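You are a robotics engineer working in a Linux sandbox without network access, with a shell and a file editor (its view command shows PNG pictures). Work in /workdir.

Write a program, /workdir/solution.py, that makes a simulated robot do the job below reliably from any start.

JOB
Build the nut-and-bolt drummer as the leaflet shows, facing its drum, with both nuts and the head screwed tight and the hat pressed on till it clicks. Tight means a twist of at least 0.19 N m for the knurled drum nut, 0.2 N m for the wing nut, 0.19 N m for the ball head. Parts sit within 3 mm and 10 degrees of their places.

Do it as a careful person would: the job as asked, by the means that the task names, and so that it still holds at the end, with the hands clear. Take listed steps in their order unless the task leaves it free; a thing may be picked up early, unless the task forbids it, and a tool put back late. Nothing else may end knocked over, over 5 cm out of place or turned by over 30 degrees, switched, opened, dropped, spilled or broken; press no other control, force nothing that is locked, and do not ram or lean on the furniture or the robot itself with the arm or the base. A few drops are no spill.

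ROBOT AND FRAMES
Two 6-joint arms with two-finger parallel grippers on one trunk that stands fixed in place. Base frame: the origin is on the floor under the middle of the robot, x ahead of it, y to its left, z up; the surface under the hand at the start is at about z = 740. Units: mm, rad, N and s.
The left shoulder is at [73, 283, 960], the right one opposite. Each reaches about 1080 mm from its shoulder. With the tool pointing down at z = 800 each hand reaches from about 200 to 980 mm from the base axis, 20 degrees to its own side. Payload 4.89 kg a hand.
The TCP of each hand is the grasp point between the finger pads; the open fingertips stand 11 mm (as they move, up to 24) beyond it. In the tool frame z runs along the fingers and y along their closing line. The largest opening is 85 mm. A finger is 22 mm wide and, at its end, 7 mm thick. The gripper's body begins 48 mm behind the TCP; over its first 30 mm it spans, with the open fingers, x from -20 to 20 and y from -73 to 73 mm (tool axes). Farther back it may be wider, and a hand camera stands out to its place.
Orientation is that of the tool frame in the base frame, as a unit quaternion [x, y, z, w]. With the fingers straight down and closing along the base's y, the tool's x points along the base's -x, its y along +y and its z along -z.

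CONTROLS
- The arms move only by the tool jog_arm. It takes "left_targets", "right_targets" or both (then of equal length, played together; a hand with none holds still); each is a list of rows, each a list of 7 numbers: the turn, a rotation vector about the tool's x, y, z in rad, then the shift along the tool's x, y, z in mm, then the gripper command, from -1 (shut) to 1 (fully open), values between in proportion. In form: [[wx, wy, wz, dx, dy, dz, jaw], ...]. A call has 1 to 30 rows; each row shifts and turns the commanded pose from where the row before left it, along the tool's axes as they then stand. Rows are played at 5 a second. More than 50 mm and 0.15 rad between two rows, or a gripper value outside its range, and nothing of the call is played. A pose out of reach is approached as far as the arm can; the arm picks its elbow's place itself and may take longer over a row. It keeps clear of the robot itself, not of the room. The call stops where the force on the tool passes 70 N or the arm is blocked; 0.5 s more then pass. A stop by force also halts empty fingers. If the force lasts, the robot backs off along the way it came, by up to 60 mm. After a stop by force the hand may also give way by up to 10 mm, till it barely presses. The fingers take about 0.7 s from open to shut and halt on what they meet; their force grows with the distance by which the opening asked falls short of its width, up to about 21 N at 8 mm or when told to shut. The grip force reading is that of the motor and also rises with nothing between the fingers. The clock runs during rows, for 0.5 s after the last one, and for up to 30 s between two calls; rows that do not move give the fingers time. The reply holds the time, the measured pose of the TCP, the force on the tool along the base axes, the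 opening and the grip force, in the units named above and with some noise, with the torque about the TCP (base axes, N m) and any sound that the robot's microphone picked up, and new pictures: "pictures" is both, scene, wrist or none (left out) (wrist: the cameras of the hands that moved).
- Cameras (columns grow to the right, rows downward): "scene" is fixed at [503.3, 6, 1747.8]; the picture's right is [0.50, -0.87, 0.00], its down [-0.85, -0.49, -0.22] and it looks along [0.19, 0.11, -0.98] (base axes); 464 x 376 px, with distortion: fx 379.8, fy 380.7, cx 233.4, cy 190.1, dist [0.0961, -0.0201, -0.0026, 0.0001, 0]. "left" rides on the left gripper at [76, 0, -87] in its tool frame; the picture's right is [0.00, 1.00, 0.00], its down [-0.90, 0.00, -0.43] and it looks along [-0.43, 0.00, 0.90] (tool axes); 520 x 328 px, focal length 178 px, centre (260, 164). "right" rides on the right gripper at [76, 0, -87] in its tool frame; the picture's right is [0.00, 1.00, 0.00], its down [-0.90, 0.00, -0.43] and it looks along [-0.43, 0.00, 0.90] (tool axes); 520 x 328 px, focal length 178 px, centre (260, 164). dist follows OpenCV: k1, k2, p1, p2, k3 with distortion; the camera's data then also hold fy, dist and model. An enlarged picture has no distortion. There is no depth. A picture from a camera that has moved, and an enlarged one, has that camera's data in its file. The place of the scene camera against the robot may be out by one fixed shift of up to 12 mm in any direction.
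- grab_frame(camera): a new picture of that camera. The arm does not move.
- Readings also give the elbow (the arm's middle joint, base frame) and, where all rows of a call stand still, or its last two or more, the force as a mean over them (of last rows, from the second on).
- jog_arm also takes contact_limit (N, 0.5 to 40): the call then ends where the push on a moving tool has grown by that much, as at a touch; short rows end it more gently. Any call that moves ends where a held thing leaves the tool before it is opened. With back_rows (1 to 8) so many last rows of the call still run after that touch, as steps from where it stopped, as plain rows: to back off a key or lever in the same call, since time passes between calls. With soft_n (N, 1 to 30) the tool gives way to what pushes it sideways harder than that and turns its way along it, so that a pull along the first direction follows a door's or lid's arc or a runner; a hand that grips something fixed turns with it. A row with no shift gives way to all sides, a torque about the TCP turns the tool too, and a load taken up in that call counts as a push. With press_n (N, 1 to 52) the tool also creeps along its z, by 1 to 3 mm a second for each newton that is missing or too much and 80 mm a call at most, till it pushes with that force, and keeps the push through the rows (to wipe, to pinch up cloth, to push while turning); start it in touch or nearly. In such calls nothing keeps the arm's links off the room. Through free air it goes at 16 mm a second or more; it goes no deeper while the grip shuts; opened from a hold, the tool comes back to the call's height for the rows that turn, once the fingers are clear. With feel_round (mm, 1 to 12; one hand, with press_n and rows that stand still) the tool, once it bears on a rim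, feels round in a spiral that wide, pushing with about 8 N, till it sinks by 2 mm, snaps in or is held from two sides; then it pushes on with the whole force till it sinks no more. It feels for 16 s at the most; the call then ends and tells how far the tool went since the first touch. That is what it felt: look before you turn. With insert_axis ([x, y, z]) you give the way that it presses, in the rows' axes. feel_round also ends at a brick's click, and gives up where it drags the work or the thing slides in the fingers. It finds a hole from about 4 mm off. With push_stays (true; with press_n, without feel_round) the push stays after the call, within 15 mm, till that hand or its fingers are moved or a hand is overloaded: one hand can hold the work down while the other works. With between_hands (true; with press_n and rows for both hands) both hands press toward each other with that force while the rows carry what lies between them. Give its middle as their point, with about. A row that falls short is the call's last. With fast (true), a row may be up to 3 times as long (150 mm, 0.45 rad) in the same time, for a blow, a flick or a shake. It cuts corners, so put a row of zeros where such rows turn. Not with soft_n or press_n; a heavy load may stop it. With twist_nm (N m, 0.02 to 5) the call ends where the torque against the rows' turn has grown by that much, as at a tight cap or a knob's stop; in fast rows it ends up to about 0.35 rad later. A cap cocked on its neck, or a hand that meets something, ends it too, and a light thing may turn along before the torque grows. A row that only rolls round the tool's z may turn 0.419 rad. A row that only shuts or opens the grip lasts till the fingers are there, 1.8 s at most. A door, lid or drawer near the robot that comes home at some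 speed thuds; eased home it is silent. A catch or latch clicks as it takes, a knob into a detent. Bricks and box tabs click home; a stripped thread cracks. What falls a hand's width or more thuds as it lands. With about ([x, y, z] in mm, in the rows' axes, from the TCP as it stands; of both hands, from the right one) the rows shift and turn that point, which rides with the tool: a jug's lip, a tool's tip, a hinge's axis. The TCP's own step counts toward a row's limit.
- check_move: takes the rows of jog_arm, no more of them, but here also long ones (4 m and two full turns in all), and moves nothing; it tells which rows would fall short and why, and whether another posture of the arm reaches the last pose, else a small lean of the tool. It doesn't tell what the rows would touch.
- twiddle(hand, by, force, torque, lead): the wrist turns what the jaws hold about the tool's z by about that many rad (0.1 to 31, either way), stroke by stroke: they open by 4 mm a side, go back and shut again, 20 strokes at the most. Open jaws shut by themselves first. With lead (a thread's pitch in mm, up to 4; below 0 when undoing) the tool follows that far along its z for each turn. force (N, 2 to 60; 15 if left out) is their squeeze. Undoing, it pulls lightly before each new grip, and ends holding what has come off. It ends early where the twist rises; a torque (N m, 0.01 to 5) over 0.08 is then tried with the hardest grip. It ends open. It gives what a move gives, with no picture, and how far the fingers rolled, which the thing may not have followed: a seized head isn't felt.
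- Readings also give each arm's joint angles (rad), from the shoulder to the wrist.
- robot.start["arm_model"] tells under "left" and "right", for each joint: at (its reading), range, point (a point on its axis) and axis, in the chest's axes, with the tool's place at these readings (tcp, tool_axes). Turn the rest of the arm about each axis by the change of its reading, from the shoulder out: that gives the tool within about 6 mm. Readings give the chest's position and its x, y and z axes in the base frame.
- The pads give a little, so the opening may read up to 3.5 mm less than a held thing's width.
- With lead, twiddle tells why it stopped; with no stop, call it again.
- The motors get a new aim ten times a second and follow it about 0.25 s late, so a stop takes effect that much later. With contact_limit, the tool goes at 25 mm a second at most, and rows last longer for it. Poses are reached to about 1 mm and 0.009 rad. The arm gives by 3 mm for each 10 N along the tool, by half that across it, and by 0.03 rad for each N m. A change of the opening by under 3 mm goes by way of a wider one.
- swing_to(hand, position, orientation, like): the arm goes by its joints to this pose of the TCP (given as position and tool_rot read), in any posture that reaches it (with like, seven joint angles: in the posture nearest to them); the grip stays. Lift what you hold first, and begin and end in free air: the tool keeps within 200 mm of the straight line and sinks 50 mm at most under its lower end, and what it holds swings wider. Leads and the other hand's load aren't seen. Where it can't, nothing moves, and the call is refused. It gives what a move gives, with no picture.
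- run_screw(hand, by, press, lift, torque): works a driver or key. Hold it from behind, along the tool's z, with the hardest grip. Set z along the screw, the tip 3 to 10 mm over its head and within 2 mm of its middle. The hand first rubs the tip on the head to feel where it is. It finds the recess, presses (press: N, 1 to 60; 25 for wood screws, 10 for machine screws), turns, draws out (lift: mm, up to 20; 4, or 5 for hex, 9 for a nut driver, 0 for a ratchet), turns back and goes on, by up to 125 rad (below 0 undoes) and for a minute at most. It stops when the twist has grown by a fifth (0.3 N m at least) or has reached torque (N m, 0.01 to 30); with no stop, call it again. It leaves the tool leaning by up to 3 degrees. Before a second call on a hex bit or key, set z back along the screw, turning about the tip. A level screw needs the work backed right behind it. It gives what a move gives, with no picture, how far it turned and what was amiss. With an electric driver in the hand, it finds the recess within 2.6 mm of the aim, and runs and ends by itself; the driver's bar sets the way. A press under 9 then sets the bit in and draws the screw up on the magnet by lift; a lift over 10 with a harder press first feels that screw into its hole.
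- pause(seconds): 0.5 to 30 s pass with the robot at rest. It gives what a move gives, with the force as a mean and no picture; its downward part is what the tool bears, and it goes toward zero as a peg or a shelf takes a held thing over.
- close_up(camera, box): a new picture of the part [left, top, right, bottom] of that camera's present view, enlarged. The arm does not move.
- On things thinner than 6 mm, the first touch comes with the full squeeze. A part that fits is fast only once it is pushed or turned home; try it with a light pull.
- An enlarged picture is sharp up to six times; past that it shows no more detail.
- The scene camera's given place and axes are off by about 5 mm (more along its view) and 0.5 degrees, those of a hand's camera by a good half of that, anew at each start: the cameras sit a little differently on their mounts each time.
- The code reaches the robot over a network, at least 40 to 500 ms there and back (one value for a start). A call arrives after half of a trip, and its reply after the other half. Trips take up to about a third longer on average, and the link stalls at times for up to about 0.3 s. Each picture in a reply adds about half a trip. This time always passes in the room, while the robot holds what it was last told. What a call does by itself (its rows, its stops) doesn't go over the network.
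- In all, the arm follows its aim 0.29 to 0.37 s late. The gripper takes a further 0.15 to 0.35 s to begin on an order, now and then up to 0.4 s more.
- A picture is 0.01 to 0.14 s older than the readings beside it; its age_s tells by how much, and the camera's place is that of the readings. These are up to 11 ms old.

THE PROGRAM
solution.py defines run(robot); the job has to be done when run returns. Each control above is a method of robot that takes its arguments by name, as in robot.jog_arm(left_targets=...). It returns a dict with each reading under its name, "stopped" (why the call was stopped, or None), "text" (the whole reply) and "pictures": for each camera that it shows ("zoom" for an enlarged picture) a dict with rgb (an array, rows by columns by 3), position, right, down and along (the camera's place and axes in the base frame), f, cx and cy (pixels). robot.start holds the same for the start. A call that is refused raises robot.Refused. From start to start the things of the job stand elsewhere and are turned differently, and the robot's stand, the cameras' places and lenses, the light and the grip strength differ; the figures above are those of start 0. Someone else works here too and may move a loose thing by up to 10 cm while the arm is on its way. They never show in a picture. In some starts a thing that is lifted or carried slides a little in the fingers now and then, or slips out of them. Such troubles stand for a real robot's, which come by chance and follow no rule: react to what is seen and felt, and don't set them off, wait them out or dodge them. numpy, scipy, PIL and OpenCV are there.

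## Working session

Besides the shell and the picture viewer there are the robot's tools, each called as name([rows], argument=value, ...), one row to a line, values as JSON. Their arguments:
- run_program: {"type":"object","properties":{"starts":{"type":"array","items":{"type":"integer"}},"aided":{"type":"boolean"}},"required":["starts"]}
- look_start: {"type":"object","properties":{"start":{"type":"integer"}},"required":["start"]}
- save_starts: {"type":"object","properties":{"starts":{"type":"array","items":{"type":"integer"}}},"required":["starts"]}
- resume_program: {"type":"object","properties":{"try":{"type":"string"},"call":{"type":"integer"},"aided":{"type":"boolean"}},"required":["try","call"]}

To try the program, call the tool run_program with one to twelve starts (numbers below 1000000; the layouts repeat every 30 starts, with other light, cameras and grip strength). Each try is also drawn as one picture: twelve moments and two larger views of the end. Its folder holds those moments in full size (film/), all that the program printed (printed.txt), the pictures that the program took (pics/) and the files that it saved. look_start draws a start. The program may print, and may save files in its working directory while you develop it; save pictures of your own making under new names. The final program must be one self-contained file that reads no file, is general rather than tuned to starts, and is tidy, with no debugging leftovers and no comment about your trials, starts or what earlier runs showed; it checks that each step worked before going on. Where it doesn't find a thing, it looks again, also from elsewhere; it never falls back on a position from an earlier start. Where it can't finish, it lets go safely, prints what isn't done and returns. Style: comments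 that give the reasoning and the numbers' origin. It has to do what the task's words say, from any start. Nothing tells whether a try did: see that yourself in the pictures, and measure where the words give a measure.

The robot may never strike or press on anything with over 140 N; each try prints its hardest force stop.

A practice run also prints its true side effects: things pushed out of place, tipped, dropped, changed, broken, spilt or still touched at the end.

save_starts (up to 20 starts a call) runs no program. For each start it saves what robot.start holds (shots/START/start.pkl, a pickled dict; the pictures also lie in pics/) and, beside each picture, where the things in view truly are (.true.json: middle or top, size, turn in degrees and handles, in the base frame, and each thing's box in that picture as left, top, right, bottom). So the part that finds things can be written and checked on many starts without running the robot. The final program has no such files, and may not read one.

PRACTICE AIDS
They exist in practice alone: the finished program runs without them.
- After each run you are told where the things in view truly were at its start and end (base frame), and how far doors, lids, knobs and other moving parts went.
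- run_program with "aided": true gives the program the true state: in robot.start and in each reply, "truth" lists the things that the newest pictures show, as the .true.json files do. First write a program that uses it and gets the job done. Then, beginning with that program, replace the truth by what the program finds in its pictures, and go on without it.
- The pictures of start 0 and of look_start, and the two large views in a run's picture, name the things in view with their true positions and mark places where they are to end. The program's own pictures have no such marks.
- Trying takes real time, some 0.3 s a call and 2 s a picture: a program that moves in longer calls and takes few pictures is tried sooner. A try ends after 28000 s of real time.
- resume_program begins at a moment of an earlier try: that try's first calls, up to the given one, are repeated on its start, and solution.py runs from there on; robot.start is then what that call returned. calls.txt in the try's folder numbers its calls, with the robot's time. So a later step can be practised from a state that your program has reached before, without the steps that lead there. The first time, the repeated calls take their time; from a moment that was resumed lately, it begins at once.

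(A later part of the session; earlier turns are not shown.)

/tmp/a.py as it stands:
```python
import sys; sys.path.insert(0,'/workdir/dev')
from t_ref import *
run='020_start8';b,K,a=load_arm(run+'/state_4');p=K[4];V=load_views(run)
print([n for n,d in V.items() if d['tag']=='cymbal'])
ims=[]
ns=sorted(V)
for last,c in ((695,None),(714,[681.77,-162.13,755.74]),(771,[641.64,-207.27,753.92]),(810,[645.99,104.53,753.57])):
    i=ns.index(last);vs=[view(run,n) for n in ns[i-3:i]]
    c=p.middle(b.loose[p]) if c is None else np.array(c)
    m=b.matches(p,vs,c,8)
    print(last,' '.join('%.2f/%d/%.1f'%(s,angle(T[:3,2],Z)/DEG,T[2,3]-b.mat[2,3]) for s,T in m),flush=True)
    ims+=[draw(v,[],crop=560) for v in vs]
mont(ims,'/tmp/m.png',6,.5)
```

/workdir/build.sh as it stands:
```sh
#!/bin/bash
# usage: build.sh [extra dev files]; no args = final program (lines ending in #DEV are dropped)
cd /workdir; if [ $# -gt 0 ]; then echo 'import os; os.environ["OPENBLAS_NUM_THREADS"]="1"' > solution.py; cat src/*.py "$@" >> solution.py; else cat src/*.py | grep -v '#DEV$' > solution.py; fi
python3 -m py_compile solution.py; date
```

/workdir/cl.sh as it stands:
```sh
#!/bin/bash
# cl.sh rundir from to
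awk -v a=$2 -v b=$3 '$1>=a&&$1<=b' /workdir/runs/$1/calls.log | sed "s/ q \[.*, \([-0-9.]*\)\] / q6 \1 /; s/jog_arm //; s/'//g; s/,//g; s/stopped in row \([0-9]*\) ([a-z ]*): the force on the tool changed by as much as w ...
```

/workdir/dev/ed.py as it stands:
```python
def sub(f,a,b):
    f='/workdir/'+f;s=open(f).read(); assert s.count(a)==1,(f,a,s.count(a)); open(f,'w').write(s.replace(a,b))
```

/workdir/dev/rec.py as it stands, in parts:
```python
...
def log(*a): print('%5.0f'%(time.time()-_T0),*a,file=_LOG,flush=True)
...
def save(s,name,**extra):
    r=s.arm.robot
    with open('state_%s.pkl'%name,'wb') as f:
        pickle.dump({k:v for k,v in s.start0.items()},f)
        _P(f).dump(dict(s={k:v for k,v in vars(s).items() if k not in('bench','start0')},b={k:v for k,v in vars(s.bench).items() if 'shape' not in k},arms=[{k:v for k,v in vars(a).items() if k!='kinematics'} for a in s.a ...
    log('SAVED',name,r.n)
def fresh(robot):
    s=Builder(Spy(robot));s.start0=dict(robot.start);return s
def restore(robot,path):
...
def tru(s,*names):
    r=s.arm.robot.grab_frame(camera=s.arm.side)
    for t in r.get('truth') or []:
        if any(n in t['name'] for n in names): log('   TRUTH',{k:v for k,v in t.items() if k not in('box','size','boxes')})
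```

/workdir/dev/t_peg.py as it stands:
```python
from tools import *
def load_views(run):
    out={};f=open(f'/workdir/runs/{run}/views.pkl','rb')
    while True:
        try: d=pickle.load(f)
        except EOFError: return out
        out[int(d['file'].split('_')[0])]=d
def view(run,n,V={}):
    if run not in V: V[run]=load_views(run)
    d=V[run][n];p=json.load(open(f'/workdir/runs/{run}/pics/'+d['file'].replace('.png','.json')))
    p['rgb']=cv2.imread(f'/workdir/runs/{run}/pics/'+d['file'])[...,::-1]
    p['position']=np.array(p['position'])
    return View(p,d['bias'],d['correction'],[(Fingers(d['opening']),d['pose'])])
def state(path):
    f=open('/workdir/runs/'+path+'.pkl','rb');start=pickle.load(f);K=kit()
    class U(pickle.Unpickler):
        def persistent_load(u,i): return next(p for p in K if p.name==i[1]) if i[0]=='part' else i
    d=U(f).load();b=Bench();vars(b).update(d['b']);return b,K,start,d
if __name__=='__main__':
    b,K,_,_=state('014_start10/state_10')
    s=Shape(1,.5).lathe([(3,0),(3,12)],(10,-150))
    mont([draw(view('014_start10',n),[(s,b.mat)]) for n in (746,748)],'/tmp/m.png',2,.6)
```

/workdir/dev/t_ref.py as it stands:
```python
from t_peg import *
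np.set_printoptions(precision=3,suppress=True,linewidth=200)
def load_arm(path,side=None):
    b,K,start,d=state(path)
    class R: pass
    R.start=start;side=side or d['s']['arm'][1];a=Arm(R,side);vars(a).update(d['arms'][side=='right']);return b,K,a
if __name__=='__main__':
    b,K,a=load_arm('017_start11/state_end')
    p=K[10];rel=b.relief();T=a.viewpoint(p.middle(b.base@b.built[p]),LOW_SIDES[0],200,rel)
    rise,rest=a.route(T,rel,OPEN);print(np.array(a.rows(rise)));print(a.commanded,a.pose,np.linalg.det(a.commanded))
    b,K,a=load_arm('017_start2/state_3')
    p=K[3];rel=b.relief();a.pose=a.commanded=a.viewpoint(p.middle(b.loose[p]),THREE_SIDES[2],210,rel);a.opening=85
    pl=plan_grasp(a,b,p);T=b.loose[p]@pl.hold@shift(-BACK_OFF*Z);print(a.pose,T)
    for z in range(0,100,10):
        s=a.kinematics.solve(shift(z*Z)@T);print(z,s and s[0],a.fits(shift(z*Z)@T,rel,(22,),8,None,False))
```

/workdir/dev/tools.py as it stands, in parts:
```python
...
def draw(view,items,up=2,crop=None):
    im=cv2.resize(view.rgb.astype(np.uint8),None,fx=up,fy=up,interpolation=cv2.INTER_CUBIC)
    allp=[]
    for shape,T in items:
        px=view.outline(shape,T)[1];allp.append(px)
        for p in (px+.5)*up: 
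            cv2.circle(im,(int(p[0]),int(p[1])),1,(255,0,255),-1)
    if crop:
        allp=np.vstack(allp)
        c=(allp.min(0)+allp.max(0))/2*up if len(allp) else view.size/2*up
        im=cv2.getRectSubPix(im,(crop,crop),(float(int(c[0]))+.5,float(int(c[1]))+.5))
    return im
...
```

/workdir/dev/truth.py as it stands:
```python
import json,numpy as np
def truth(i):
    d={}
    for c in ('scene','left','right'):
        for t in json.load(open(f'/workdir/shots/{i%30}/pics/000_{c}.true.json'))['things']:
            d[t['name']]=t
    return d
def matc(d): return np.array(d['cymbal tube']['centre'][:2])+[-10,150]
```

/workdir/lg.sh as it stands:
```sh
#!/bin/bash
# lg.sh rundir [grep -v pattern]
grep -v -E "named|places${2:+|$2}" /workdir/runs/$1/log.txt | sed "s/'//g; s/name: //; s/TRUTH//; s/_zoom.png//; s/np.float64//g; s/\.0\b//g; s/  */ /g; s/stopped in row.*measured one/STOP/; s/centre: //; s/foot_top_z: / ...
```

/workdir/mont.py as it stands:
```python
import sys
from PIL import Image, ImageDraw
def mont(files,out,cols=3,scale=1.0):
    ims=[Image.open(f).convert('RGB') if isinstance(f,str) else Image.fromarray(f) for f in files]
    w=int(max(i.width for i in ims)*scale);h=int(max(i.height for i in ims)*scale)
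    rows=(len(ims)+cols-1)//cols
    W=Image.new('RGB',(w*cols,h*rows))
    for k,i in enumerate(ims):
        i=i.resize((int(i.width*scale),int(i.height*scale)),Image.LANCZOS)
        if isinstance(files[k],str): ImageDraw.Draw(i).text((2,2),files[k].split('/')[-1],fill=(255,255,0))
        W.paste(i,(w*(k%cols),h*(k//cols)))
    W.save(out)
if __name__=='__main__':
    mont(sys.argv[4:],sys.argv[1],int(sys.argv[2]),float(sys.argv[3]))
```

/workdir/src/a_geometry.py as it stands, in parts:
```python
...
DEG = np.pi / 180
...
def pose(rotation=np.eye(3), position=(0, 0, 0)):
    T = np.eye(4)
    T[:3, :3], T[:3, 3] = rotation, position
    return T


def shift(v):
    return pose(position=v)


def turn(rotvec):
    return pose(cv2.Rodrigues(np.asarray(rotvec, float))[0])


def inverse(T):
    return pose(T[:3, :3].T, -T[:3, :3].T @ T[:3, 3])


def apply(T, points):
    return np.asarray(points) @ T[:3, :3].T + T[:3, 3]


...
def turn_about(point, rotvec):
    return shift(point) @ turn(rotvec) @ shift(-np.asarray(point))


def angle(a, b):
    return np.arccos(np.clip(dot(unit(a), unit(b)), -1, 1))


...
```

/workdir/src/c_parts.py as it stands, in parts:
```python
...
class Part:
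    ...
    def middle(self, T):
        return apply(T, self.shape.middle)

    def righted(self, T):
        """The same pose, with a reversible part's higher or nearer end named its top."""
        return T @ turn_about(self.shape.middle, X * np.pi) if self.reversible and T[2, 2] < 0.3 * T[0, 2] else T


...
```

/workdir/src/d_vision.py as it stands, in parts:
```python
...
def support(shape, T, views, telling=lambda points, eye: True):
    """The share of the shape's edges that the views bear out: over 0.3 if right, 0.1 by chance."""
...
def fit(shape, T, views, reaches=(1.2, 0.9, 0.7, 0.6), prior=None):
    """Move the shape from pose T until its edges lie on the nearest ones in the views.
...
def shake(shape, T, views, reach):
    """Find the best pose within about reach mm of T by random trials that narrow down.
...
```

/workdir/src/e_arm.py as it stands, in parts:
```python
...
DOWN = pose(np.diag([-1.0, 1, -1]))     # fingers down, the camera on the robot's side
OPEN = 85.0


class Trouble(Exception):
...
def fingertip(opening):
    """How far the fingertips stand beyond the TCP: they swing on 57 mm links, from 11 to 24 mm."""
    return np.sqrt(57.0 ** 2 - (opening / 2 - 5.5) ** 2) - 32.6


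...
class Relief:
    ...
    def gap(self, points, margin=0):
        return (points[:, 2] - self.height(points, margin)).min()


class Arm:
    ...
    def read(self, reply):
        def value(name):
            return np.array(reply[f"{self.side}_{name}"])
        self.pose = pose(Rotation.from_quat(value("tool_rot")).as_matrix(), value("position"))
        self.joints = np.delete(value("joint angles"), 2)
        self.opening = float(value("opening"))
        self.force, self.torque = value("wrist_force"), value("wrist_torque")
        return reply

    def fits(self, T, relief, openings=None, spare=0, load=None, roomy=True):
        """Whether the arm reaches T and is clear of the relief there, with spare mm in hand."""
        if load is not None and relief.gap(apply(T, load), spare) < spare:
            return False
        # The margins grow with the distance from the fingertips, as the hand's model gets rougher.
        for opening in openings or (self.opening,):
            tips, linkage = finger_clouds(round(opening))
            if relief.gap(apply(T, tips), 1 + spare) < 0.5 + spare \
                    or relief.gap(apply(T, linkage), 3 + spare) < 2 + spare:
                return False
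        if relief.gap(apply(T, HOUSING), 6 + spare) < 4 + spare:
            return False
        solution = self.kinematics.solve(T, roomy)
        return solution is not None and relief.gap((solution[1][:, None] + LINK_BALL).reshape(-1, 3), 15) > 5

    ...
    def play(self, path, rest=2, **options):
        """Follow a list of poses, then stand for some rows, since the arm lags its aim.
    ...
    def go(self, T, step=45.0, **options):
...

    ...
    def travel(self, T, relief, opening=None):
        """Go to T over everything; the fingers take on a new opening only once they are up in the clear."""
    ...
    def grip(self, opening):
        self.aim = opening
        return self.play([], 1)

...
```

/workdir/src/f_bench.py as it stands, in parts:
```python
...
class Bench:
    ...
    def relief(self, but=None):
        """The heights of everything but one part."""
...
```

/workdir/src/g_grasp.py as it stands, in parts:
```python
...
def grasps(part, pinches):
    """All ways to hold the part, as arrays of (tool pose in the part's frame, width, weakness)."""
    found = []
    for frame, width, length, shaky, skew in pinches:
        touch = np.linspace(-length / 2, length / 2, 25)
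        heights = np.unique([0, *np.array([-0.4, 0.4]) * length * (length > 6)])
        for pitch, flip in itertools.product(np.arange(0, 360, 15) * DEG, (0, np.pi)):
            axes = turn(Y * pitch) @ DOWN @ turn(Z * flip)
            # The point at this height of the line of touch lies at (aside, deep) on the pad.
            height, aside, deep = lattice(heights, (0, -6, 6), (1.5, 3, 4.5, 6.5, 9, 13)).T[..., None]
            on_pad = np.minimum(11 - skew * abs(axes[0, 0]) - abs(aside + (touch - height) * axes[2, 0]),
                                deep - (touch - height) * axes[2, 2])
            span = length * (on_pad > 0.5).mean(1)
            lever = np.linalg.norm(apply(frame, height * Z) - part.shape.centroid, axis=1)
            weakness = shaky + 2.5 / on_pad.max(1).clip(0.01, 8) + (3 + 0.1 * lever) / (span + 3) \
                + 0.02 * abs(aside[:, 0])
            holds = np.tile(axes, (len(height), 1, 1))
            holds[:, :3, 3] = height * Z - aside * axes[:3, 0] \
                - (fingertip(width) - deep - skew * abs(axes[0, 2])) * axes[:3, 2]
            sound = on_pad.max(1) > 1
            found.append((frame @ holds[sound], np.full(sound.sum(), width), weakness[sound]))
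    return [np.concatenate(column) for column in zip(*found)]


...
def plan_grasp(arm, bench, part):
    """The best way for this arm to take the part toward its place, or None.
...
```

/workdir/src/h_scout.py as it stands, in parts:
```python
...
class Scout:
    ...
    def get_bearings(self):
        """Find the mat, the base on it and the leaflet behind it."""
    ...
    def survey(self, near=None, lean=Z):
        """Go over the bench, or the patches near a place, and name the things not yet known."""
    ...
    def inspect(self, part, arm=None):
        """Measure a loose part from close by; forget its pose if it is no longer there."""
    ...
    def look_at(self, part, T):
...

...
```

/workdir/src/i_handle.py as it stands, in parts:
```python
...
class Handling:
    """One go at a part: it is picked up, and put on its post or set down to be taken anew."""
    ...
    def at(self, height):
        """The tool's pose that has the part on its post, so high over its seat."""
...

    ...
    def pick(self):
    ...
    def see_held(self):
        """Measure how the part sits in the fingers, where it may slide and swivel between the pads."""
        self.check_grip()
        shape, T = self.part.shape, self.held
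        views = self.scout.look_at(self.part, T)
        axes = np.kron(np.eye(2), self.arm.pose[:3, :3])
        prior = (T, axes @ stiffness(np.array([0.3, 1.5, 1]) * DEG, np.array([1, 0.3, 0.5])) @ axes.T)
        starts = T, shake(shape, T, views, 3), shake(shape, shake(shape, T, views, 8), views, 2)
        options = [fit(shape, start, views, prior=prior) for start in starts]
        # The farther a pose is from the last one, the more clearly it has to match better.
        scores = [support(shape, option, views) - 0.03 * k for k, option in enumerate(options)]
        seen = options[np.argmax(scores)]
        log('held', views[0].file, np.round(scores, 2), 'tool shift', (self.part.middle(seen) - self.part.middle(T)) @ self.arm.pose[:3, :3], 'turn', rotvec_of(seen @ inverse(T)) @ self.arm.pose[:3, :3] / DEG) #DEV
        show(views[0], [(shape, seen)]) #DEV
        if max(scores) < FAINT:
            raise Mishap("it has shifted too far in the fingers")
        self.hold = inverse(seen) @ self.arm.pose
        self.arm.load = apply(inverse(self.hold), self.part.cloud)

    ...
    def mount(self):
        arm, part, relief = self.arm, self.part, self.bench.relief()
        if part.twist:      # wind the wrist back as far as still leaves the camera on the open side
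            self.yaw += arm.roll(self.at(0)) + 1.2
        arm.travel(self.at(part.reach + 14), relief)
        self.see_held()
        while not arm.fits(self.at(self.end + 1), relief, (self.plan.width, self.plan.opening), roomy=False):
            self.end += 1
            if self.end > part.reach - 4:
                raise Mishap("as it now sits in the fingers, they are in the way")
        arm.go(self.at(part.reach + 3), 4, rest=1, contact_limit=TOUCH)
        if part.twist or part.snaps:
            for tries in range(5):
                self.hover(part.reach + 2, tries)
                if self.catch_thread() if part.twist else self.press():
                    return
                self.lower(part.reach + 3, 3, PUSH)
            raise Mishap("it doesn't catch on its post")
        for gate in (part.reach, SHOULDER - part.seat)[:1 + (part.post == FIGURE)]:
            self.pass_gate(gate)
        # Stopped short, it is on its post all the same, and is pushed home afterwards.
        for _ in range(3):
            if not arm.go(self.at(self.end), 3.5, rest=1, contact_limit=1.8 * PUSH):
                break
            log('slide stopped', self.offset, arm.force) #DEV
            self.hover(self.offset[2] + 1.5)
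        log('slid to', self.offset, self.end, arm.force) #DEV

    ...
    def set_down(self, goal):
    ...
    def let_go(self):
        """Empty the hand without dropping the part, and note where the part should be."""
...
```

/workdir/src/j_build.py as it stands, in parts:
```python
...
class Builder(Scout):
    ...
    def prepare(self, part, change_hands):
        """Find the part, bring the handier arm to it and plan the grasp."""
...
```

View /tmp/m.png

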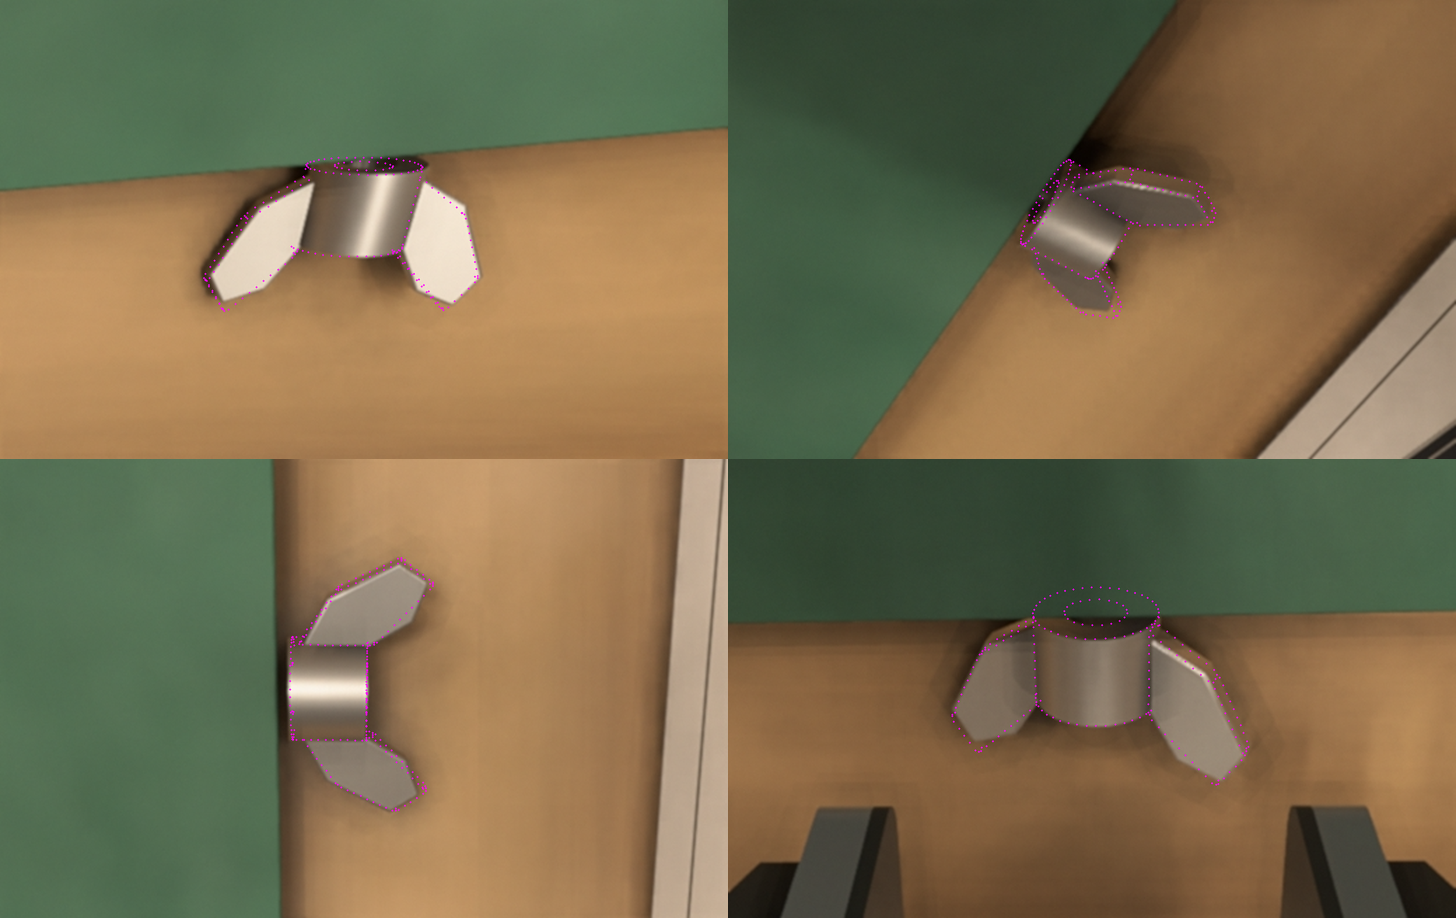

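```bash
cd /workdir && sed -i 's/allp=np.vstack(allp)/allp=np.vstack(allp) if allp else allp/' dev/tools.py && python3 /tmp/a.py | tail -4
```

```text
695 0.84/0/13.2 0.75/179/14.2 0.75/179/14.2 0.83/0/13.2 0.83/0/13.2 0.72/179/14.1 0.83/0/13.2 0.75/179/14.2
714 0.79/179/6.3 0.45/0/5.3 0.79/179/6.3 0.43/164/5.9 0.43/171/4.1 0.43/164/6.4 0.22/16/-1.3 0.45/0/5.3
771 0.70/179/6.0 0.44/0/5.0 0.70/179/6.0 0.19/16/-1.3 0.44/0/5.0 0.70/179/6.0 0.20/14/-1.0 0.70/179/6.0
810 0.83/0/0.4 0.67/179/1.4 0.37/167/6.1 0.67/179/1.4 0.38/170/5.1 0.83/0/0.4 0.68/179/1.4 0.83/0/0.4
```

View /tmp/m.png

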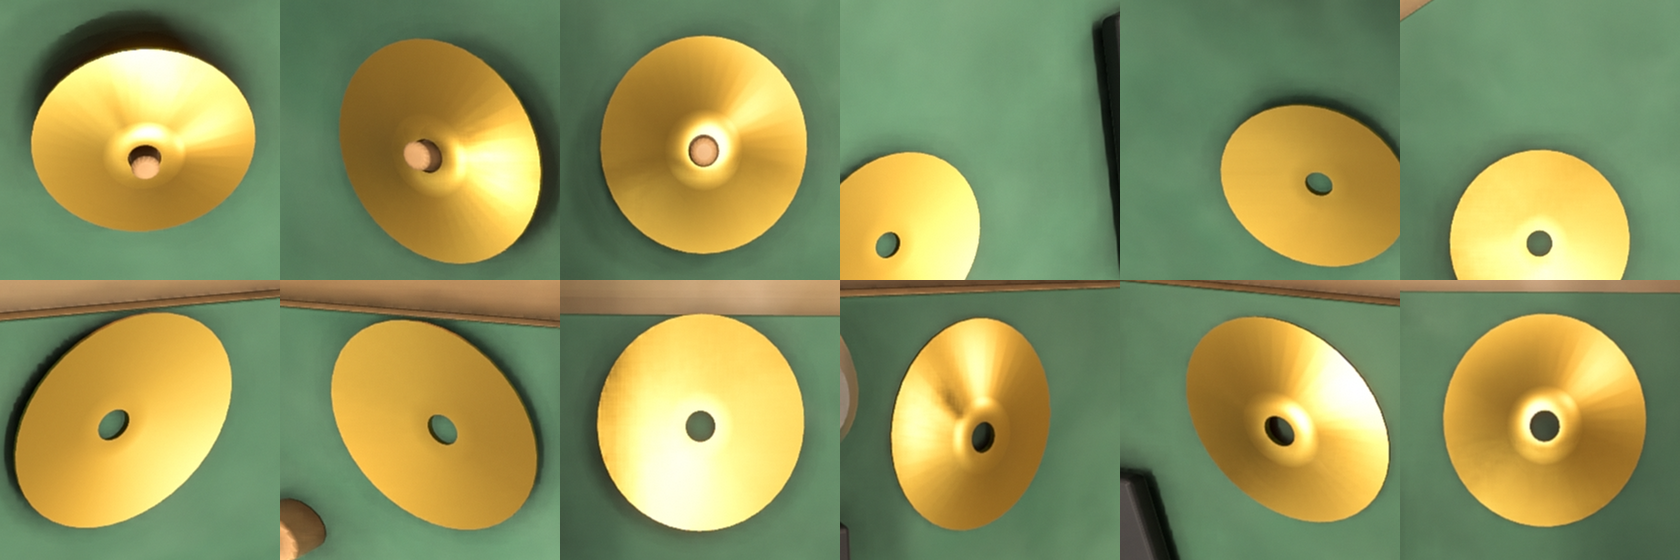

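```bash
cd /workdir && for r in runs/01[4-7]_* runs/020_*; do echo "== $r $(grep -c SAVED $r/log.txt)"; grep MISHAP $r/log.txt | grep -v "cymbal the\|cymbal it" | cut -c1-110 | sed 's/^ *[0-9]* MISHAP//' | uniq -c; done; echo; python3 - <<'E'
import glob,re
import numpy as np
for f in sorted(glob.glob('/workdir/runs/01[4-7]_*/log.txt')+glob.glob('/workdir/runs/020*/log.txt')):
    part=None
    for l in open(f):
        if ' inspect ' in l: part=l.split('inspect')[1].split('0.')[0]
        m=re.search(r'held (\d+).*\[(.*)\] tool shift \[(.*)\] turn \[(.*)\]',l)
        if m:
            s=np.array(m[3].split(),float);t=np.array(m[4].split(),float)
            if np.linalg.norm(s)>2.5: print(f.split('/')[3],part,m[1],m[2],s,t)
E
```

```text
== runs/014_start1 13
      1  arm piece the fingers are 11 mm apart, not 21
== runs/014_start10 13
      1  wing nut it no longer lies where it was measured
== runs/014_start12 9
== runs/014_start7 9
      1  long stool nut it no longer lies where it was measured
      1  long stool nut the fingers met something on their way in
== runs/015_start0 7
     12  wing nut the left hand can't get hold of it
== runs/015_start12 5
      1  knurled drum nut it no longer lies where it was measured
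     12  cymbal tube the left hand can't get hold of it
== runs/015_start5 12
      1  copper drum the left hand was stopped in row 7 (left hand): the held thing left the tool; the com
      1  knurled drum nut the right hand was stopped in row 8 (right hand): the held thing left the tool; 
      1  knurled drum nut the fingers are 15 mm apart, not 24
      1  long stool nut it no longer lies where it was measured
== runs/015_start6 4
== runs/016_start6 0
== runs/017_start0 7
      2  wing nut the fingers are 24 mm apart, not 32
      2  wing nut the fingers are 23 mm apart, not 32
      1  wing nut the right hand was stopped in row 6 (right hand): the held thing left the tool; the comm
      7  wing nut the fingers are 10 mm apart, not 17
== runs/017_start11 12
      1  knurled drum nut it no longer lies where it was measured
== runs/017_start17 13
== runs/017_start2 13
      9  cymbal tube the left hand has no clear way
== runs/017_start6 13
== runs/017_start9 13
== runs/020_start12 6
== runs/020_start14 6
      1  copper drum it no longer lies where it was measured
== runs/020_start19 6
== runs/020_start3 4
      1  knurled drum nut the right hand was stopped in row 2 (right hand): the force on the tool passed i
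== runs/020_start4 6
== runs/020_start8 6
      1  knurled drum nut the fingers are 15 mm apart, not 24
      2  knurled drum nut the fingers are 14 mm apart, not 24
      1  cymbal tube it has shifted too far in the fingers

017_start17  body spring  757 0.32 0.34 0.29 [ 4.15 -1.11  0.87] [ 0.    5.95 -0.14]
017_start6  body spring  830 0.37 0.37 0.29 [-2.61 -0.22 -0.25] [-0.05  0.88  0.09]
```

```bash
cd /workdir && ./lg.sh 020_start8 "hover|base" | sed -n '/SAVED 2/,/SAVED 4/p' | cut -c1-190
```

```text
 687 SAVED 2 338
 698 inspect knurled drum nut 0.38 [602.76 -19.96 747.48] [0.36 0.39 0.29] 3
 699 plan right 1.72 24.4 34.4 final True lean 3 0 tip [ 0. 0. 11.6] goal [694.61 -32.27 798.43]
 704 last look 391 0.45 [-0.08 -0.02 -0.15]
 711 MISHAP knurled drum nut the fingers are 15 mm apart, not 24
 723 inspect knurled drum nut 0.38 [604.05 -19.81 747.14] [ 1.29 0.14 -0.34] 3
 723 plan right 1.73 24.4 34.4 final True lean 2 0 tip [ 0. 0. 11.6] goal [694.61 -32.27 798.43]
 728 last look 405 0.47 [-0.1 0.12 -0.16]
 737 MISHAP knurled drum nut the fingers are 14 mm apart, not 24
 748 inspect knurled drum nut 0.37 [604.95 -21.61 747.25] [ 0.9 -1.79 0.11] 3
 749 plan right 2.53 24.4 34.4 final True lean 3 0 tip [ 0. 0. 11.6] goal [694.61 -32.27 798.43]
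 754 last look 420 0.49 [-0.15 0.07 -0.19]
 765 MISHAP knurled drum nut the fingers are 14 mm apart, not 24
 784 inspect knurled drum nut 0.37 [604.31 -24.3 746.31] [-0.64 -2.7 -0.93] 2
 784 plan left 4.02 24.4 29.4 final True lean 1 0 tip [ 0. 0. 11.6] goal [694.61 -32.27 798.43]
 790 last look 437 0.53 [-0.08 0.09 -0.2 ]
 803 held 442 [0.48 0.45 0.42] tool shift [-0.17 0.14 0.09] turn [-0.01 0.04 0.09]
 807 held 445 [0.45 0.42 0.39] tool shift [0.12 0.13 0.12] turn [0. 0.45 0.07]
 851 first turn 4.5 None [0.13 0.96 3.87] [ 0.2 -0.5 -3.5]
 852 {knurled drum nut, [696, -32, 810], yaw: 89, tilt: 0, [803, 817]}
 857 pull 5.8 [0.13 0.88 3.87] [ 0.7 0.5 -6. ]
 858 {knurled drum nut, [696, -32, 810], yaw: 89, tilt: 0, [803, 817]}
 889 on post 469 0.51 [-0.08 0.08 4.38] [ 1.51 0.85 12.59]
 891 {knurled drum nut, [696, -31, 810], yaw: 89, tilt: 0, [803, 817]}
 918 stroke 5.6 3.49 False [-0.07 0.07 0.05] [ 0.49 -0.21]
 947 stroke 5.6 2.6 False [-0.02 0.03 0.02] [ 0.46 -0.49]
 972 stroke 5.6 1.71 False [-0.02 0. 0. ] [ 0.56 -0.2 ]
 1022 stroke 5.6 0.81 False [-0.03 0. -0.03] [ 0.45 -0.21]
 1074 stroke 5.6 -0.08 False [0.03 0.04 0.05] [ 0.64 -0.02]
 1121 stroke 5.59 -0.97 False [-0.01 0.01 0.04] [-0.08 -0.18]
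 1139 stroke 0.21 -1 True [ 0.03 -0.08 -0.11] [-0.01 -0.19]
 1168 stroke 0.37 -1.06 True [ 0.02 0.03 -0.04] [ 0.02 -0.12]
 1188 stroke 0.35 -1.11 True [-0.03 0.03 -0.11] [-0.25 -0.14]
 1207 on post 552 0.47 [ 0.16 -0.11 -1.11] [-1.61 -0.94 8.42]
 1208 {knurled drum nut, [695, -31, 805], yaw: -65, tilt: 0, [798, 812]}
 1208 SAVED 3 507
 1224 inspect cymbal tube 0.67 [ 749.89 -170.33 786.17] [ 0.03 -0.07 0.03] 0
 1225 plan right 0.37 12 22 final True lean 0 0 tip [ 0. 0. 22.] goal [694.05 -78.72 759.41]
 1230 last look 569 0.66 [0.13 0.31 0.04]
 1249 held 574 [0.21 0.2 0.04] tool shift [-0.14 -0.1 -0.1 ] turn [ 0.13 0.5 -0.01]
 1255 held 576 [0.12 0.18 0.11] tool shift [ 1.16 -0.27 0.27] turn [-0.14 -1.28 -0.02]
 1266 held 579 [0.17 0.13 0.14] tool shift [ 0.01 -0.08 -0.04] turn [ 0.04 0.45 -0.01]
 1270 set down [-0.32 0.69 14.48] [ 0.2 0.1 -0.1]
 1276 MISHAP cymbal tube it has shifted too far in the fingers
 1291 inspect cymbal tube 0.72 [656.14 119.79 786.09] [ -3.2 -0.23 -13.94] 0
 1291 plan right 0.37 12 22 final True lean 0 0 tip [ 0. 0. 22.] goal [694.05 -78.72 759.41]
 1297 last look 593 0.71 [ 0.07 -0.16 0.04]
 1312 held 598 [0.71 0.68 0.65] tool shift [-0.03 -0.05 0.01] turn [-0.03 0.59 0. ]
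 1316 held 600 [0.69 0.66 0.62] tool shift [ 0.37 -0.07 0.15] turn [ 0.01 -0.06 0. ]
 1326 peck 79 [-0.19 0.18 78.75] [-3.8 -1.7 7.8]
 1331 held 606 [0.69 0.66 0.63] tool shift [-0.51 -0.12 -0.2 ] turn [-0.14 0.78 0.03]
 1353 peck 79 [-0.03 -0.05 78.98] [0.1 0.8 0.3]
 1357 held 615 [0.7 0.67 0.64] tool shift [-0.06 0.22 0.03] turn [-0.02 -0.01 0. ]
 1370 peck 79 [ 0.14 -0.09 79.05] [-1.9 -0.6 8.6]
 1375 held 623 [0.71 0.68 0.65] tool shift [0.21 0.09 0.1 ] turn [ 0.06 -0.07 -0.02]
 1397 peck 79 [-1.57 0.68 78.34] [-2.8 -0.9 12. ]
 1402 held 631 [0.42 0.68 0.65] tool shift [-0.38 -0.12 -0.31] turn [-0.08 2.34 0.05]
 1420 peck 79 [ 0.04 -0.4 78.85] [-0.1 1. 12.1]
 1425 held 638 [0.7 0.67 0.64] tool shift [-0.02 -0.05 0.02] turn [ 0.05 -0.16 -0.03]
 1455 peck 79 [ 0.22 1.33 78.7 ] [1.5 1.1 2.3]
 1459 held 649 [0.69 0.66 0.64] tool shift [ 0. -0.12 0.03] turn [-0.03 0.32 0.02]
 1475 peck 79 [-1.53 -0.1 78.79] [-1. 0.2 9.2]
 1479 held 661 [0.69 0.66 0.63] tool shift [-0.14 0. -0.01] turn [ 0.01 0.05 -0.01]
 1503 peck 79 [ 1.17 -0.01 75.61] [ 0.3 -4.4 2.2]
 1505 held 671 [0.68 0.65 0.62] tool shift [0.08 0.15 0.06] turn [ 0.04 0.3 -0.03]
 1518 slid to [ 1.07 -0.07 1.16] -1.1368683772161603e-13 [-2.2 -6.7 2.9]
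 1534 on post 678 0.68 [-0.61 0.49 -0.38] [0.03 0.01 6.55]
 1535 {cymbal tube, [689, -76, 794], yaw: 5, tilt: 0, [759, 829]}
 1535 SAVED 4 630
```

```bash
cd /workdir && cat > /tmp/a.py <<'E'
import sys; sys.path.insert(0,'/workdir/dev')
from t_ref import *
run='020_start8';b,K,a=load_arm(run+'/state_2');p=K[2]
print(b.mat[:3,3],apply(inverse(b.mat),p.middle(b.loose[p])))
mont([draw(view(run,n),[],up=1) for n in (391,405,420,437,442,574)],'/tmp/m.png',3,1)
E
python3 /tmp/a.py; ./cl.sh 020_start8 345 352
```

```text
[739.79  -20.378 750.56 ] [-137.395    0.113   -3.37 ]
345 t 543.5 r 1  p [654.2 -55.4 869.3] o 33.7 0.1 F [-0.7 0.8 -0.8] M [0.0 -0.02 0.0] q6 0.852 
346 t 545.4 r 5  p [601.3 -23.2 799.1] o 33.7 0.1 F [0.3 0.9 0.0] M [0.02 -0.02 -0.01] q6 0.586 
348 t 548.4 r 8 {cl: 4.0} p [602.3 -21.3 775.8] o 33.7 0.0 F [-0.4 0.1 0.9] M [0.02 0.02 0.02] q6 0.583 
349 t 550.0 r 1  p [602.6 -21.3 777.8] o 15.1 3.1 F [-0.6 0.3 2.9] M [0.08 0.01 0.02] q6 0.583 
350 t 551.9 r 1  p [602.4 -21.3 775.7] o 34.2 0.1 F [-0.8 -0.5 0.0] M [-0.01 -0.01 0.02] q6 0.583 
351 t 553.6 r 4  p [600.6 -22.2 799.5] o 34.2 0.1 F [0.5 1.0 0.0] M [0.01 -0.02 0.01] q6 0.581 
352 t 556.1 r 1  p [600.6 -22.2 799.4] o 85.1 0.1 F [0.9 0.3 0.5] M [0.01 0.03 0.01] q6 0.581 
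```

View /tmp/m.png

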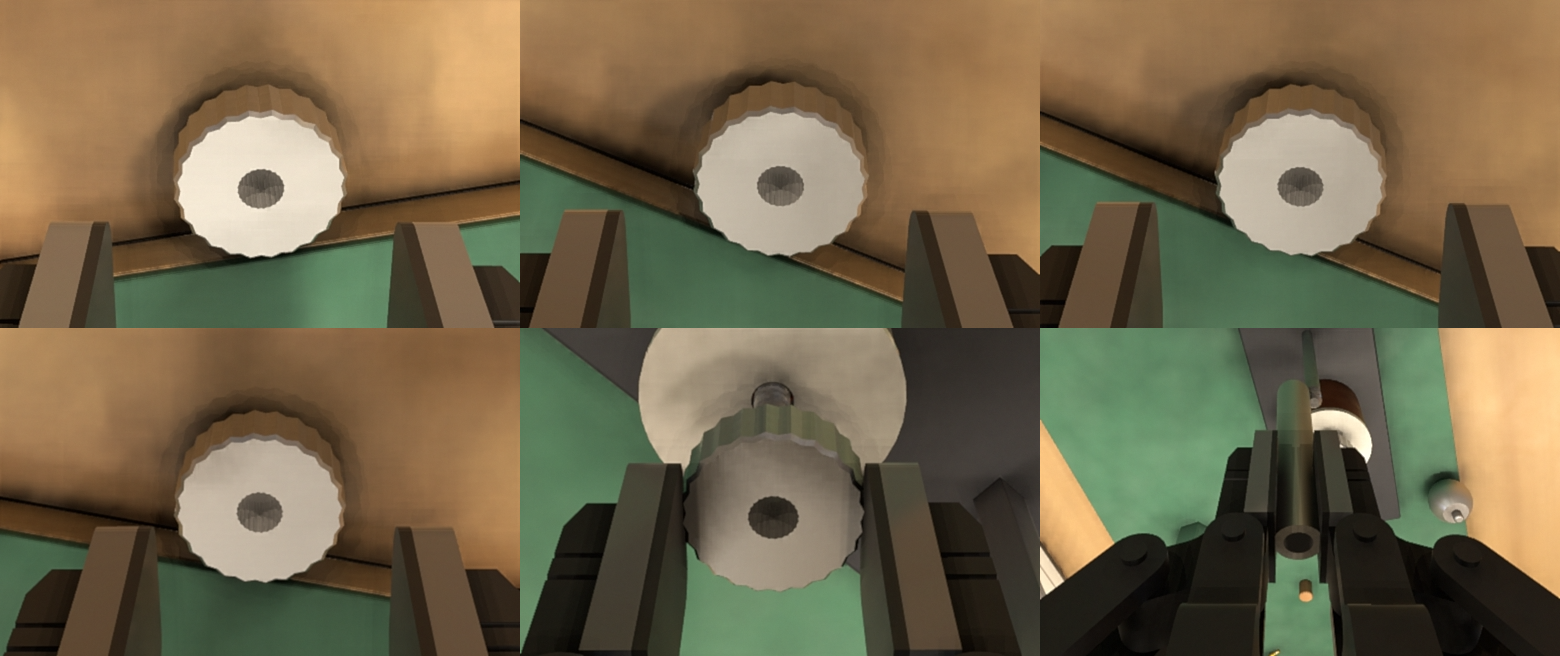

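```bash
cd /workdir && python3 - <<'E'
import sys; sys.path.insert(0,'dev')
from ed import sub
sub('src/c_parts.py','''        """The same pose, with a reversible part's higher or nearer end named its top."""
        return T @ turn_about(self.shape.middle, X * np.pi) if self.reversible and T[2, 2] < 0.3 * T[0, 2] else T
''','''        """Of the poses that look the same as T, the handiest one."""
        if self.reversible and T[2, 2] < 0.3 * T[0, 2]:     # its higher or nearer end is named its top
            T = T @ turn_about(self.shape.middle, X * np.pi)
        if self.fold:
            return T
        # One pinch of a round part is to run along the mat's edge if it stands, and level if it lies.
        azimuth, tilt = np.arctan2(T[1, 2], T[0, 2]), angle(T[:3, 2], Z)
        return shift(T[:3, 3]) @ turn(Z * azimuth) @ turn(Y * tilt) @ turn(-Z * azimuth * (tilt < 15 * DEG))
''')
sub('src/g_grasp.py','''            weakness = shaky + 2.5 / on_pad.max(1).clip(0.01, 8) +''','''            # The pad's outermost millimetre is rounded and holds nothing.
            weakness = shaky + 2.2 / (on_pad.max(1) - 1).clip(0.01, 7) +''')
sub('src/e_arm.py','''        if load is not None and relief.gap(apply(T, load), spare) < spare:
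''','''        if load is not None and relief.gap(apply(T, load), spare) < SAG:
''')
sub('src/e_arm.py','''OPEN = 85.0
''','''OPEN = 85.0
SAG = 20.0      # mm kept free under a carried part, which may slide down in the fingers
''')
sub('src/i_handle.py','self.at(part.reach + 14), relief','self.at(part.reach + part.mouth + SAG + 2), relief')
sub('src/i_handle.py','''        starts = T, shake(shape, T, views, 3), shake(shape, shake(shape, T, views, 8), views, 2)
        options = [fit(shape, start, views, prior=prior) for start in starts]
        # The farther a pose is from the last one, the more clearly it has to match better.
        scores = [support(shape, option, views) - 0.03 * k for k, option in enumerate(options)]
''','''        starts = [T, shake(shape, T, views, 3), shake(shape, shake(shape, T, views, 8), views, 2),
                  *(shake(shape, shift(-Z * slid) @ T, views, 3) for slid in np.arange(4, SAG, 4))]
        options = [fit(shape, start, views, prior=prior) for start in starts]
        # The farther a pose is from the last one, the more clearly it has to match better.
        scores = [support(shape, option, views) - 0.03 * min(k, 3) for k, option in enumerate(options)]
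''')
E
cat > dev/x5.py <<'E'
def run(robot):
    s=fresh(robot)
    r=robot.jog_arm(left_targets=[[0,0,0,0,0,0,1]]*4);s.arm.robot.n+=1
    log(r['text']);log([k for k in r])
    r=robot.pause(seconds=0.5);s.arm.robot.n+=1
    log(r['text']);log([k for k in r])
    s.get_bearings();b=s.bench;p=s.parts[4]
    s.survey(apply(b.mat,(0,-200,0)))
    pl=s.prepare(p,False);h=Handling(s,p,pl);h.pick();h.let_go();s.inspect(p);tru(s,'cymbal')
    save(s,'end')
E
./build.sh dev/rec.py dev/x5.py
```

```text
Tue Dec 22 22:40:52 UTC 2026
```

run_program(starts=[1], aided=true)

```text
start 1: the program ran to its end; ended at 221 s after 146 calls; force stops 0; side effects: none; picture: runs/021_start1/film.png
truly, at the start (base frame, mm): copper drum middle [534.0, 101.0, 758.0], turned 36.0 degrees; drum skin middle [620.0, -155.0, 764.0], turned -90.0 degrees; cymbal tube middle [700.0, -70.0, 786.0], turned -90.0 degrees; cymbal middle [705.0, -155.0, 765.0], turned -90.0 degrees; long stool nut middle [662.0, 360.0, 765.0], turned 131.0 degrees; leg piece middle [740.0, -1.0, 759.0], turned -60.0 degrees; body spring middle [582.0, 184.0, 770.0], turned -31.0 degrees; arm piece middle [793.0, 284.0, 756.0], turned 69.0 degrees; knurled drum nut middle [532.0, 167.0, 747.0], turned -106.0 degrees; wing nut middle [760.0, 211.0, 760.0], turned 179.0 degrees; ball head middle [781.0, 140.0, 767.0], turned -132.0 degrees; hat middle [806.0, 83.0, 758.0], turned 45.0 degrees; red t-shirt middle [687.0, 547.0, 779.0], its own corners (two of the hem, then the upper outer ends) [[713.0, 486.0, 745.0], [666.0, 537.0, 745.0], [699.0, 654.0, 745.0], [728.0, 571.0, 745.0]], the middle of its top edge [706.0, 562.0, 823.0], 17% lying open; folded blue t-shirt middle [670.0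, -378.0, 771.0], turned -89.0 degrees; folded blue t-shirt middle [678.0, -373.0, 750.0], turned -91.0 degrees; drummer base middle [645.0, 80.0, 804.0], turned -90.0 degrees
truly, at the end (base frame, mm): copper drum middle [534.0, 101.0, 758.0], turned 36.0 degrees; drum skin middle [620.0, -155.0, 764.0], turned -90.0 degrees; cymbal tube middle [700.0, -70.0, 786.0], turned -90.0 degrees; cymbal middle [705.0, -155.0, 765.0], turned -90.0 degrees; long stool nut middle [662.0, 360.0, 765.0], turned 131.0 degrees; leg piece middle [740.0, -1.0, 759.0], turned -60.0 degrees; body spring middle [582.0, 184.0, 770.0], turned -31.0 degrees; arm piece middle [793.0, 284.0, 756.0], turned 69.0 degrees; knurled drum nut middle [532.0, 167.0, 747.0], turned -106.0 degrees; wing nut middle [760.0, 211.0, 760.0], turned 179.0 degrees; ball head middle [781.0, 140.0, 767.0], turned -132.0 degrees; hat middle [806.0, 83.0, 758.0], turned 45.0 degrees; folded blue t-shirt middle [670.0, -378.0, 771.0], turned -89.0 degrees; folded blue t-shirt middle [678.0, -373.0, 750.0], turned -91.0 degrees; green work mat middle [690.0, 80.0, 767.0], turned -90.0 degrees; teal t-shirt middle [908.0, -387.0, 779.0], its own corners (two of the hem, then the upper outer ends) [[882.0, -326.0, 745.0], [929.0, -377.0, 745.0], [896.0, -494.0, 745.0], [867.0, -411.0, 745.0]], the middle of its top edge [889.0, -402.0, 823.0], 17% lying open
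```

```bash
cd /workdir; cut -c1-400 runs/021_start1/log.txt | grep -v "^right\|joint\|chest\|elbow"; grep -c . runs/021_start1/calls.txt; grep "stopped" runs/021_start1/log.txt | cut -c1-900
```

```text
    2 time: 1.7
left_position: [599.0, 320.0, 997.1]
left_tool_rot: [0.0, 1.0, 0.0, 0.0]
left_wrist_force: [-0.1, 0.6, -0.6]
left_mean force: [-0.03, -0.07, 0.09]
left_wrist_torque: [-0.03, 0.0, 0.01]
left_opening: 85.3
left_finger_force: 0.1
    3 time: 2.9
left_position: [599.0, 320.0, 997.1]
left_tool_rot: [0.0, 1.0, 0.0, 0.0]
left_wrist_force: [-0.8, -0.1, 0.0]
left_mean force: [-0.09, -0.01, 0.19]
left_wrist_torque: [0.01, 0.0, -0.03]
left_opening: 85.3
left_finger_force: 0.1
   22 base [649.17  74.75 751.  ] [np.float64(0.35304472400116965), np.float64(0.673782913807913)]
   34 leaflet [865.28 109.86 740.01] [ 0.01 -0.02  0.64] 0.6023461755926988
   79 cal left [645.24  80.12 750.96] [  0.04  -0.04 -89.94] [ 1.23 -1.66 -2.06] [ 0.07 -0.01 -0.31] 7 0.6322332361458889
   92 leaflet [862.07 110.05 739.9 ] [ 0.01 -0.02  0.96] 0.6071172074170836
  135 cal right [645.2   80.18 750.77] [ -0.03  -0.06 -89.82] [ 3.76  0.75 -7.13] [ 0.06  0.03 -0.09] 7 0.5872876225865742
  148 places [711. -81.] [736.  14.] [739. -30.] [734.  13.] [737. -32.] [799.  80.] [ 778. -289.] [ 622. -175.] [ 628. -134.] [ 701. -176.] [ 712. -131.]
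  256   named drum skin 0.62 [ 620.22 -155.05  764.23] 1
  256   named cymbal 0.61 [ 705.02 -155.05  765.8 ] 1
  256   named cymbal tube 0.55 [699.89 -69.63 785.31] 0
  256   named hat 0.51 [806.04  83.69 758.48] 0
  256   named leg piece 0.5 [740.75  -0.94 759.39] 32
  276 inspect cymbal 0.8 [ 704.89 -155.1   765.96] [-0.13 -0.05  0.16] 0
  277 plan left 1.09 48 58.0 final True lean 0.0 0.0 tip [ 0.   0.  -8.5] goal [645.35  20.25 825.83]
  281 last look 149_zoom.png 0.75 [-0.23 -0.19 -0.08]
  293 held 154_zoom.png [ 0.64  0.61  0.58  0.55  0.55  0.17 -0.  ] tool shift [-0.   -0.15  0.04] turn [ 0.21 -0.41  0.02]
  302 set down [ 0.16 -0.57 -0.02] [-0.8 -0.1 -0.1]
  325 inspect cymbal 0.81 [ 705.51 -155.48  765.61] [ 0.47  0.19 -0.33] 0
  327    TRUTH {'name': 'cymbal tube', 'centre': [700.0, -70.0, 786.0], 'yaw': -90.0, 'tilt': 0, 'foot_top_z': [751.0, 821.0]}
  327    TRUTH {'name': 'cymbal', 'centre': [705.0, -155.0, 765.0], 'yaw': -90.0, 'tilt': 0, 'foot_top_z': [763.0, 768.0]}
  327 SAVED end 146
146
    2 ['stopped', 'text', 'time', 'left_position', 'left_tool_rot', 'left_wrist_force', 'left_mean force', 'left_wrist_torque', 'left_opening', 'left_finger_force', 'left_joint angles', 'left_elbow', 'right_position', 'right_tool_rot', 'right_wrist_force', 'right_mean force', 'right_wrist_torque', 'right_opening', 'right_finger_force', 'right_joint angles', 'right_elbow', "left joints allow a turn about the tool's z of", 'chest position', 'chest axes', 'truth', 'pictures']
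    3 ['stopped', 'text', 'time', 'left_position', 'left_tool_rot', 'left_wrist_force', 'left_mean force', 'left_wrist_torque', 'left_opening', 'left_finger_force', 'left_joint angles', 'left_elbow', 'right_position', 'right_tool_rot', 'right_wrist_force', 'right_mean force', 'right_wrist_torque', 'right_opening', 'right_finger_force', 'right_joint angles', 'right_elbow', 'chest position', 'chest axes', 'truth', 'pictures']
```

```bash
cd /workdir && python3 - <<'E'
import sys; sys.path.insert(0,'dev')
from ed import sub
sub('src/e_arm.py','''        self.force, self.torque = value("wrist_force"), value("wrist_torque")
''','''        # The mean over still rows is good to 0.1 N, a single reading to 0.5 N.
        self.force = value("mean force" if f"{self.side}_mean force" in reply else "wrist_force")
        self.torque = value("wrist_torque") #DEV
''')
E
cat > dev/x5.py <<'E'
def run(robot):
    s,_=restore(robot,'021_start1/state_end');b=s.bench;p=s.parts[4];b.tried=[]
    pl=plan_grasp(s.arm,b,p);h=Handling(s,p,pl);h.pick();a=s.arm
    h.set_down(shift((640,-60,b.mat[2,3]+9))@pose(h.lying[:3,:3]));b.loose[p]=shift(-9*Z)@b.loose[p];h.let_go()
    for pitch,force,op in ((30,4,51),(0,20,50),(15,12,50),(45,4,50),(45,15,50)):
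        if not s.inspect(p): break
        T=b.loose[p];c=np.array([*T[:2,3],b.mat[2,3]])
        R=turn(-Y*pitch*DEG)@DOWN
        tip=np.array([(9.5 if R[2,0]<0 else -9.5)*(pitch>0),0,fingertip(op)])
        G=shift(c)@R@shift(-tip)
        a.travel(shift(20*Z)@G,b.relief(),op+3);a.go(shift(3*Z)@G,4,rest=0,contact_limit=4)
        a.go(shift(-10*Z)@G,0.7,contact_limit=force);log('down',pitch,force,(a.pose-G)[:3,3],a.force,a.opening)
        s.look_at(p,T)
        a.aim=38;a.play([],4);log('shut',(a.pose-G)[:3,3],a.force,a.opening)
        s.look_at(p,T)
        a.go(shift(12*Z)@G,1.5);log('up',(a.pose-G)[:3,3],a.force,a.opening,s.look_at(p,T)[0].file);tru(s,'cymbal')
        a.go(shift(2*Z)@G,2);a.grip(56);a.go(shift(25*Z)@G)
    save(s,'end')
E
./build.sh dev/rec.py dev/x5.py
```

```text
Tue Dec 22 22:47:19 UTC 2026
```

resume_program(try="021_start1", call=146, aided=true)

```text
start 1: the program ran to its end; ended at 401 s after 116 calls; force stops 0; side effects: none; picture: runs/022_start1/film.png
truly, at the start (base frame, mm): copper drum middle [534.0, 101.0, 758.0], turned 36.0 degrees; drum skin middle [620.0, -155.0, 764.0], turned -90.0 degrees; cymbal tube middle [700.0, -70.0, 786.0], turned -90.0 degrees; cymbal middle [705.0, -155.0, 765.0], turned -90.0 degrees; long stool nut middle [662.0, 360.0, 765.0], turned 131.0 degrees; leg piece middle [740.0, -1.0, 759.0], turned -60.0 degrees; body spring middle [582.0, 184.0, 770.0], turned -31.0 degrees; arm piece middle [793.0, 284.0, 756.0], turned 69.0 degrees; knurled drum nut middle [532.0, 167.0, 747.0], turned -106.0 degrees; wing nut middle [760.0, 211.0, 760.0], turned 179.0 degrees; ball head middle [781.0, 140.0, 767.0], turned -132.0 degrees; hat middle [806.0, 83.0, 758.0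], turned 45.0 degrees; red t-shirt middle [687.0, 547.0, 779.0], its own corners (two of the hem, then the upper outer ends) [[713.0, 486.0, 745.0], [666.0, 537.0, 745.0], [699.0, 654.0, 745.0], [728.0, 571.0, 745.0]], the middle of its top edge [706.0, 562.0, 823.0], 17% lying open; folded blue t-shirt middle [670.0, -378.0, 771.0], turned -89.0 degrees; folded blue t-shirt middle [678.0, -373.0, 750.0], turned -91.0 degrees; drummer base middle [645.0, 80.0, 804.0], turned -90.0 degrees
truly, at the end (base frame, mm): copper drum middle [534.0, 101.0, 758.0], turned 36.0 degrees; drum skin middle [620.0, -155.0, 764.0], turned -90.0 degrees; cymbal tube middle [700.0, -70.0, 786.0], turned -90.0 degrees; cymbal middle [640.0, -58.0, 753.0], turned -90.0 degrees; long stool nut middle [662.0, 360.0, 765.0], turned 131.0 degrees; leg piece middle [741.0, -1.0, 759.0], turned -60.0 degrees; body spring middle [582.0, 184.0, 770.0], turned -31.0 degrees; arm piece middle [793.0, 284.0, 756.0], turned 69.0 degrees; knurled drum nut middle [532.0, 167.0, 747.0], turned -106.0 degrees; wing nut middle [760.0, 211.0, 760.0], turned 179.0 degrees; ball head middle [781.0, 140.0, 767.0], turned -132.0 degrees; hat middle [806.0, 83.0, 758.0], turned 45.0 degrees; drummer base middle [645.0, 80.0, 804.0], turned -90.0 degrees; green work mat middle [690.0, 80.0, 767.0], turned -90.0 degrees; folded blue t-shirt middle [678.0, -373.0, 750.0], turned -91.0 degrees; folded blue t-shirt middle [670.0, -378.0, 771.0], turned -89.0 degrees
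```

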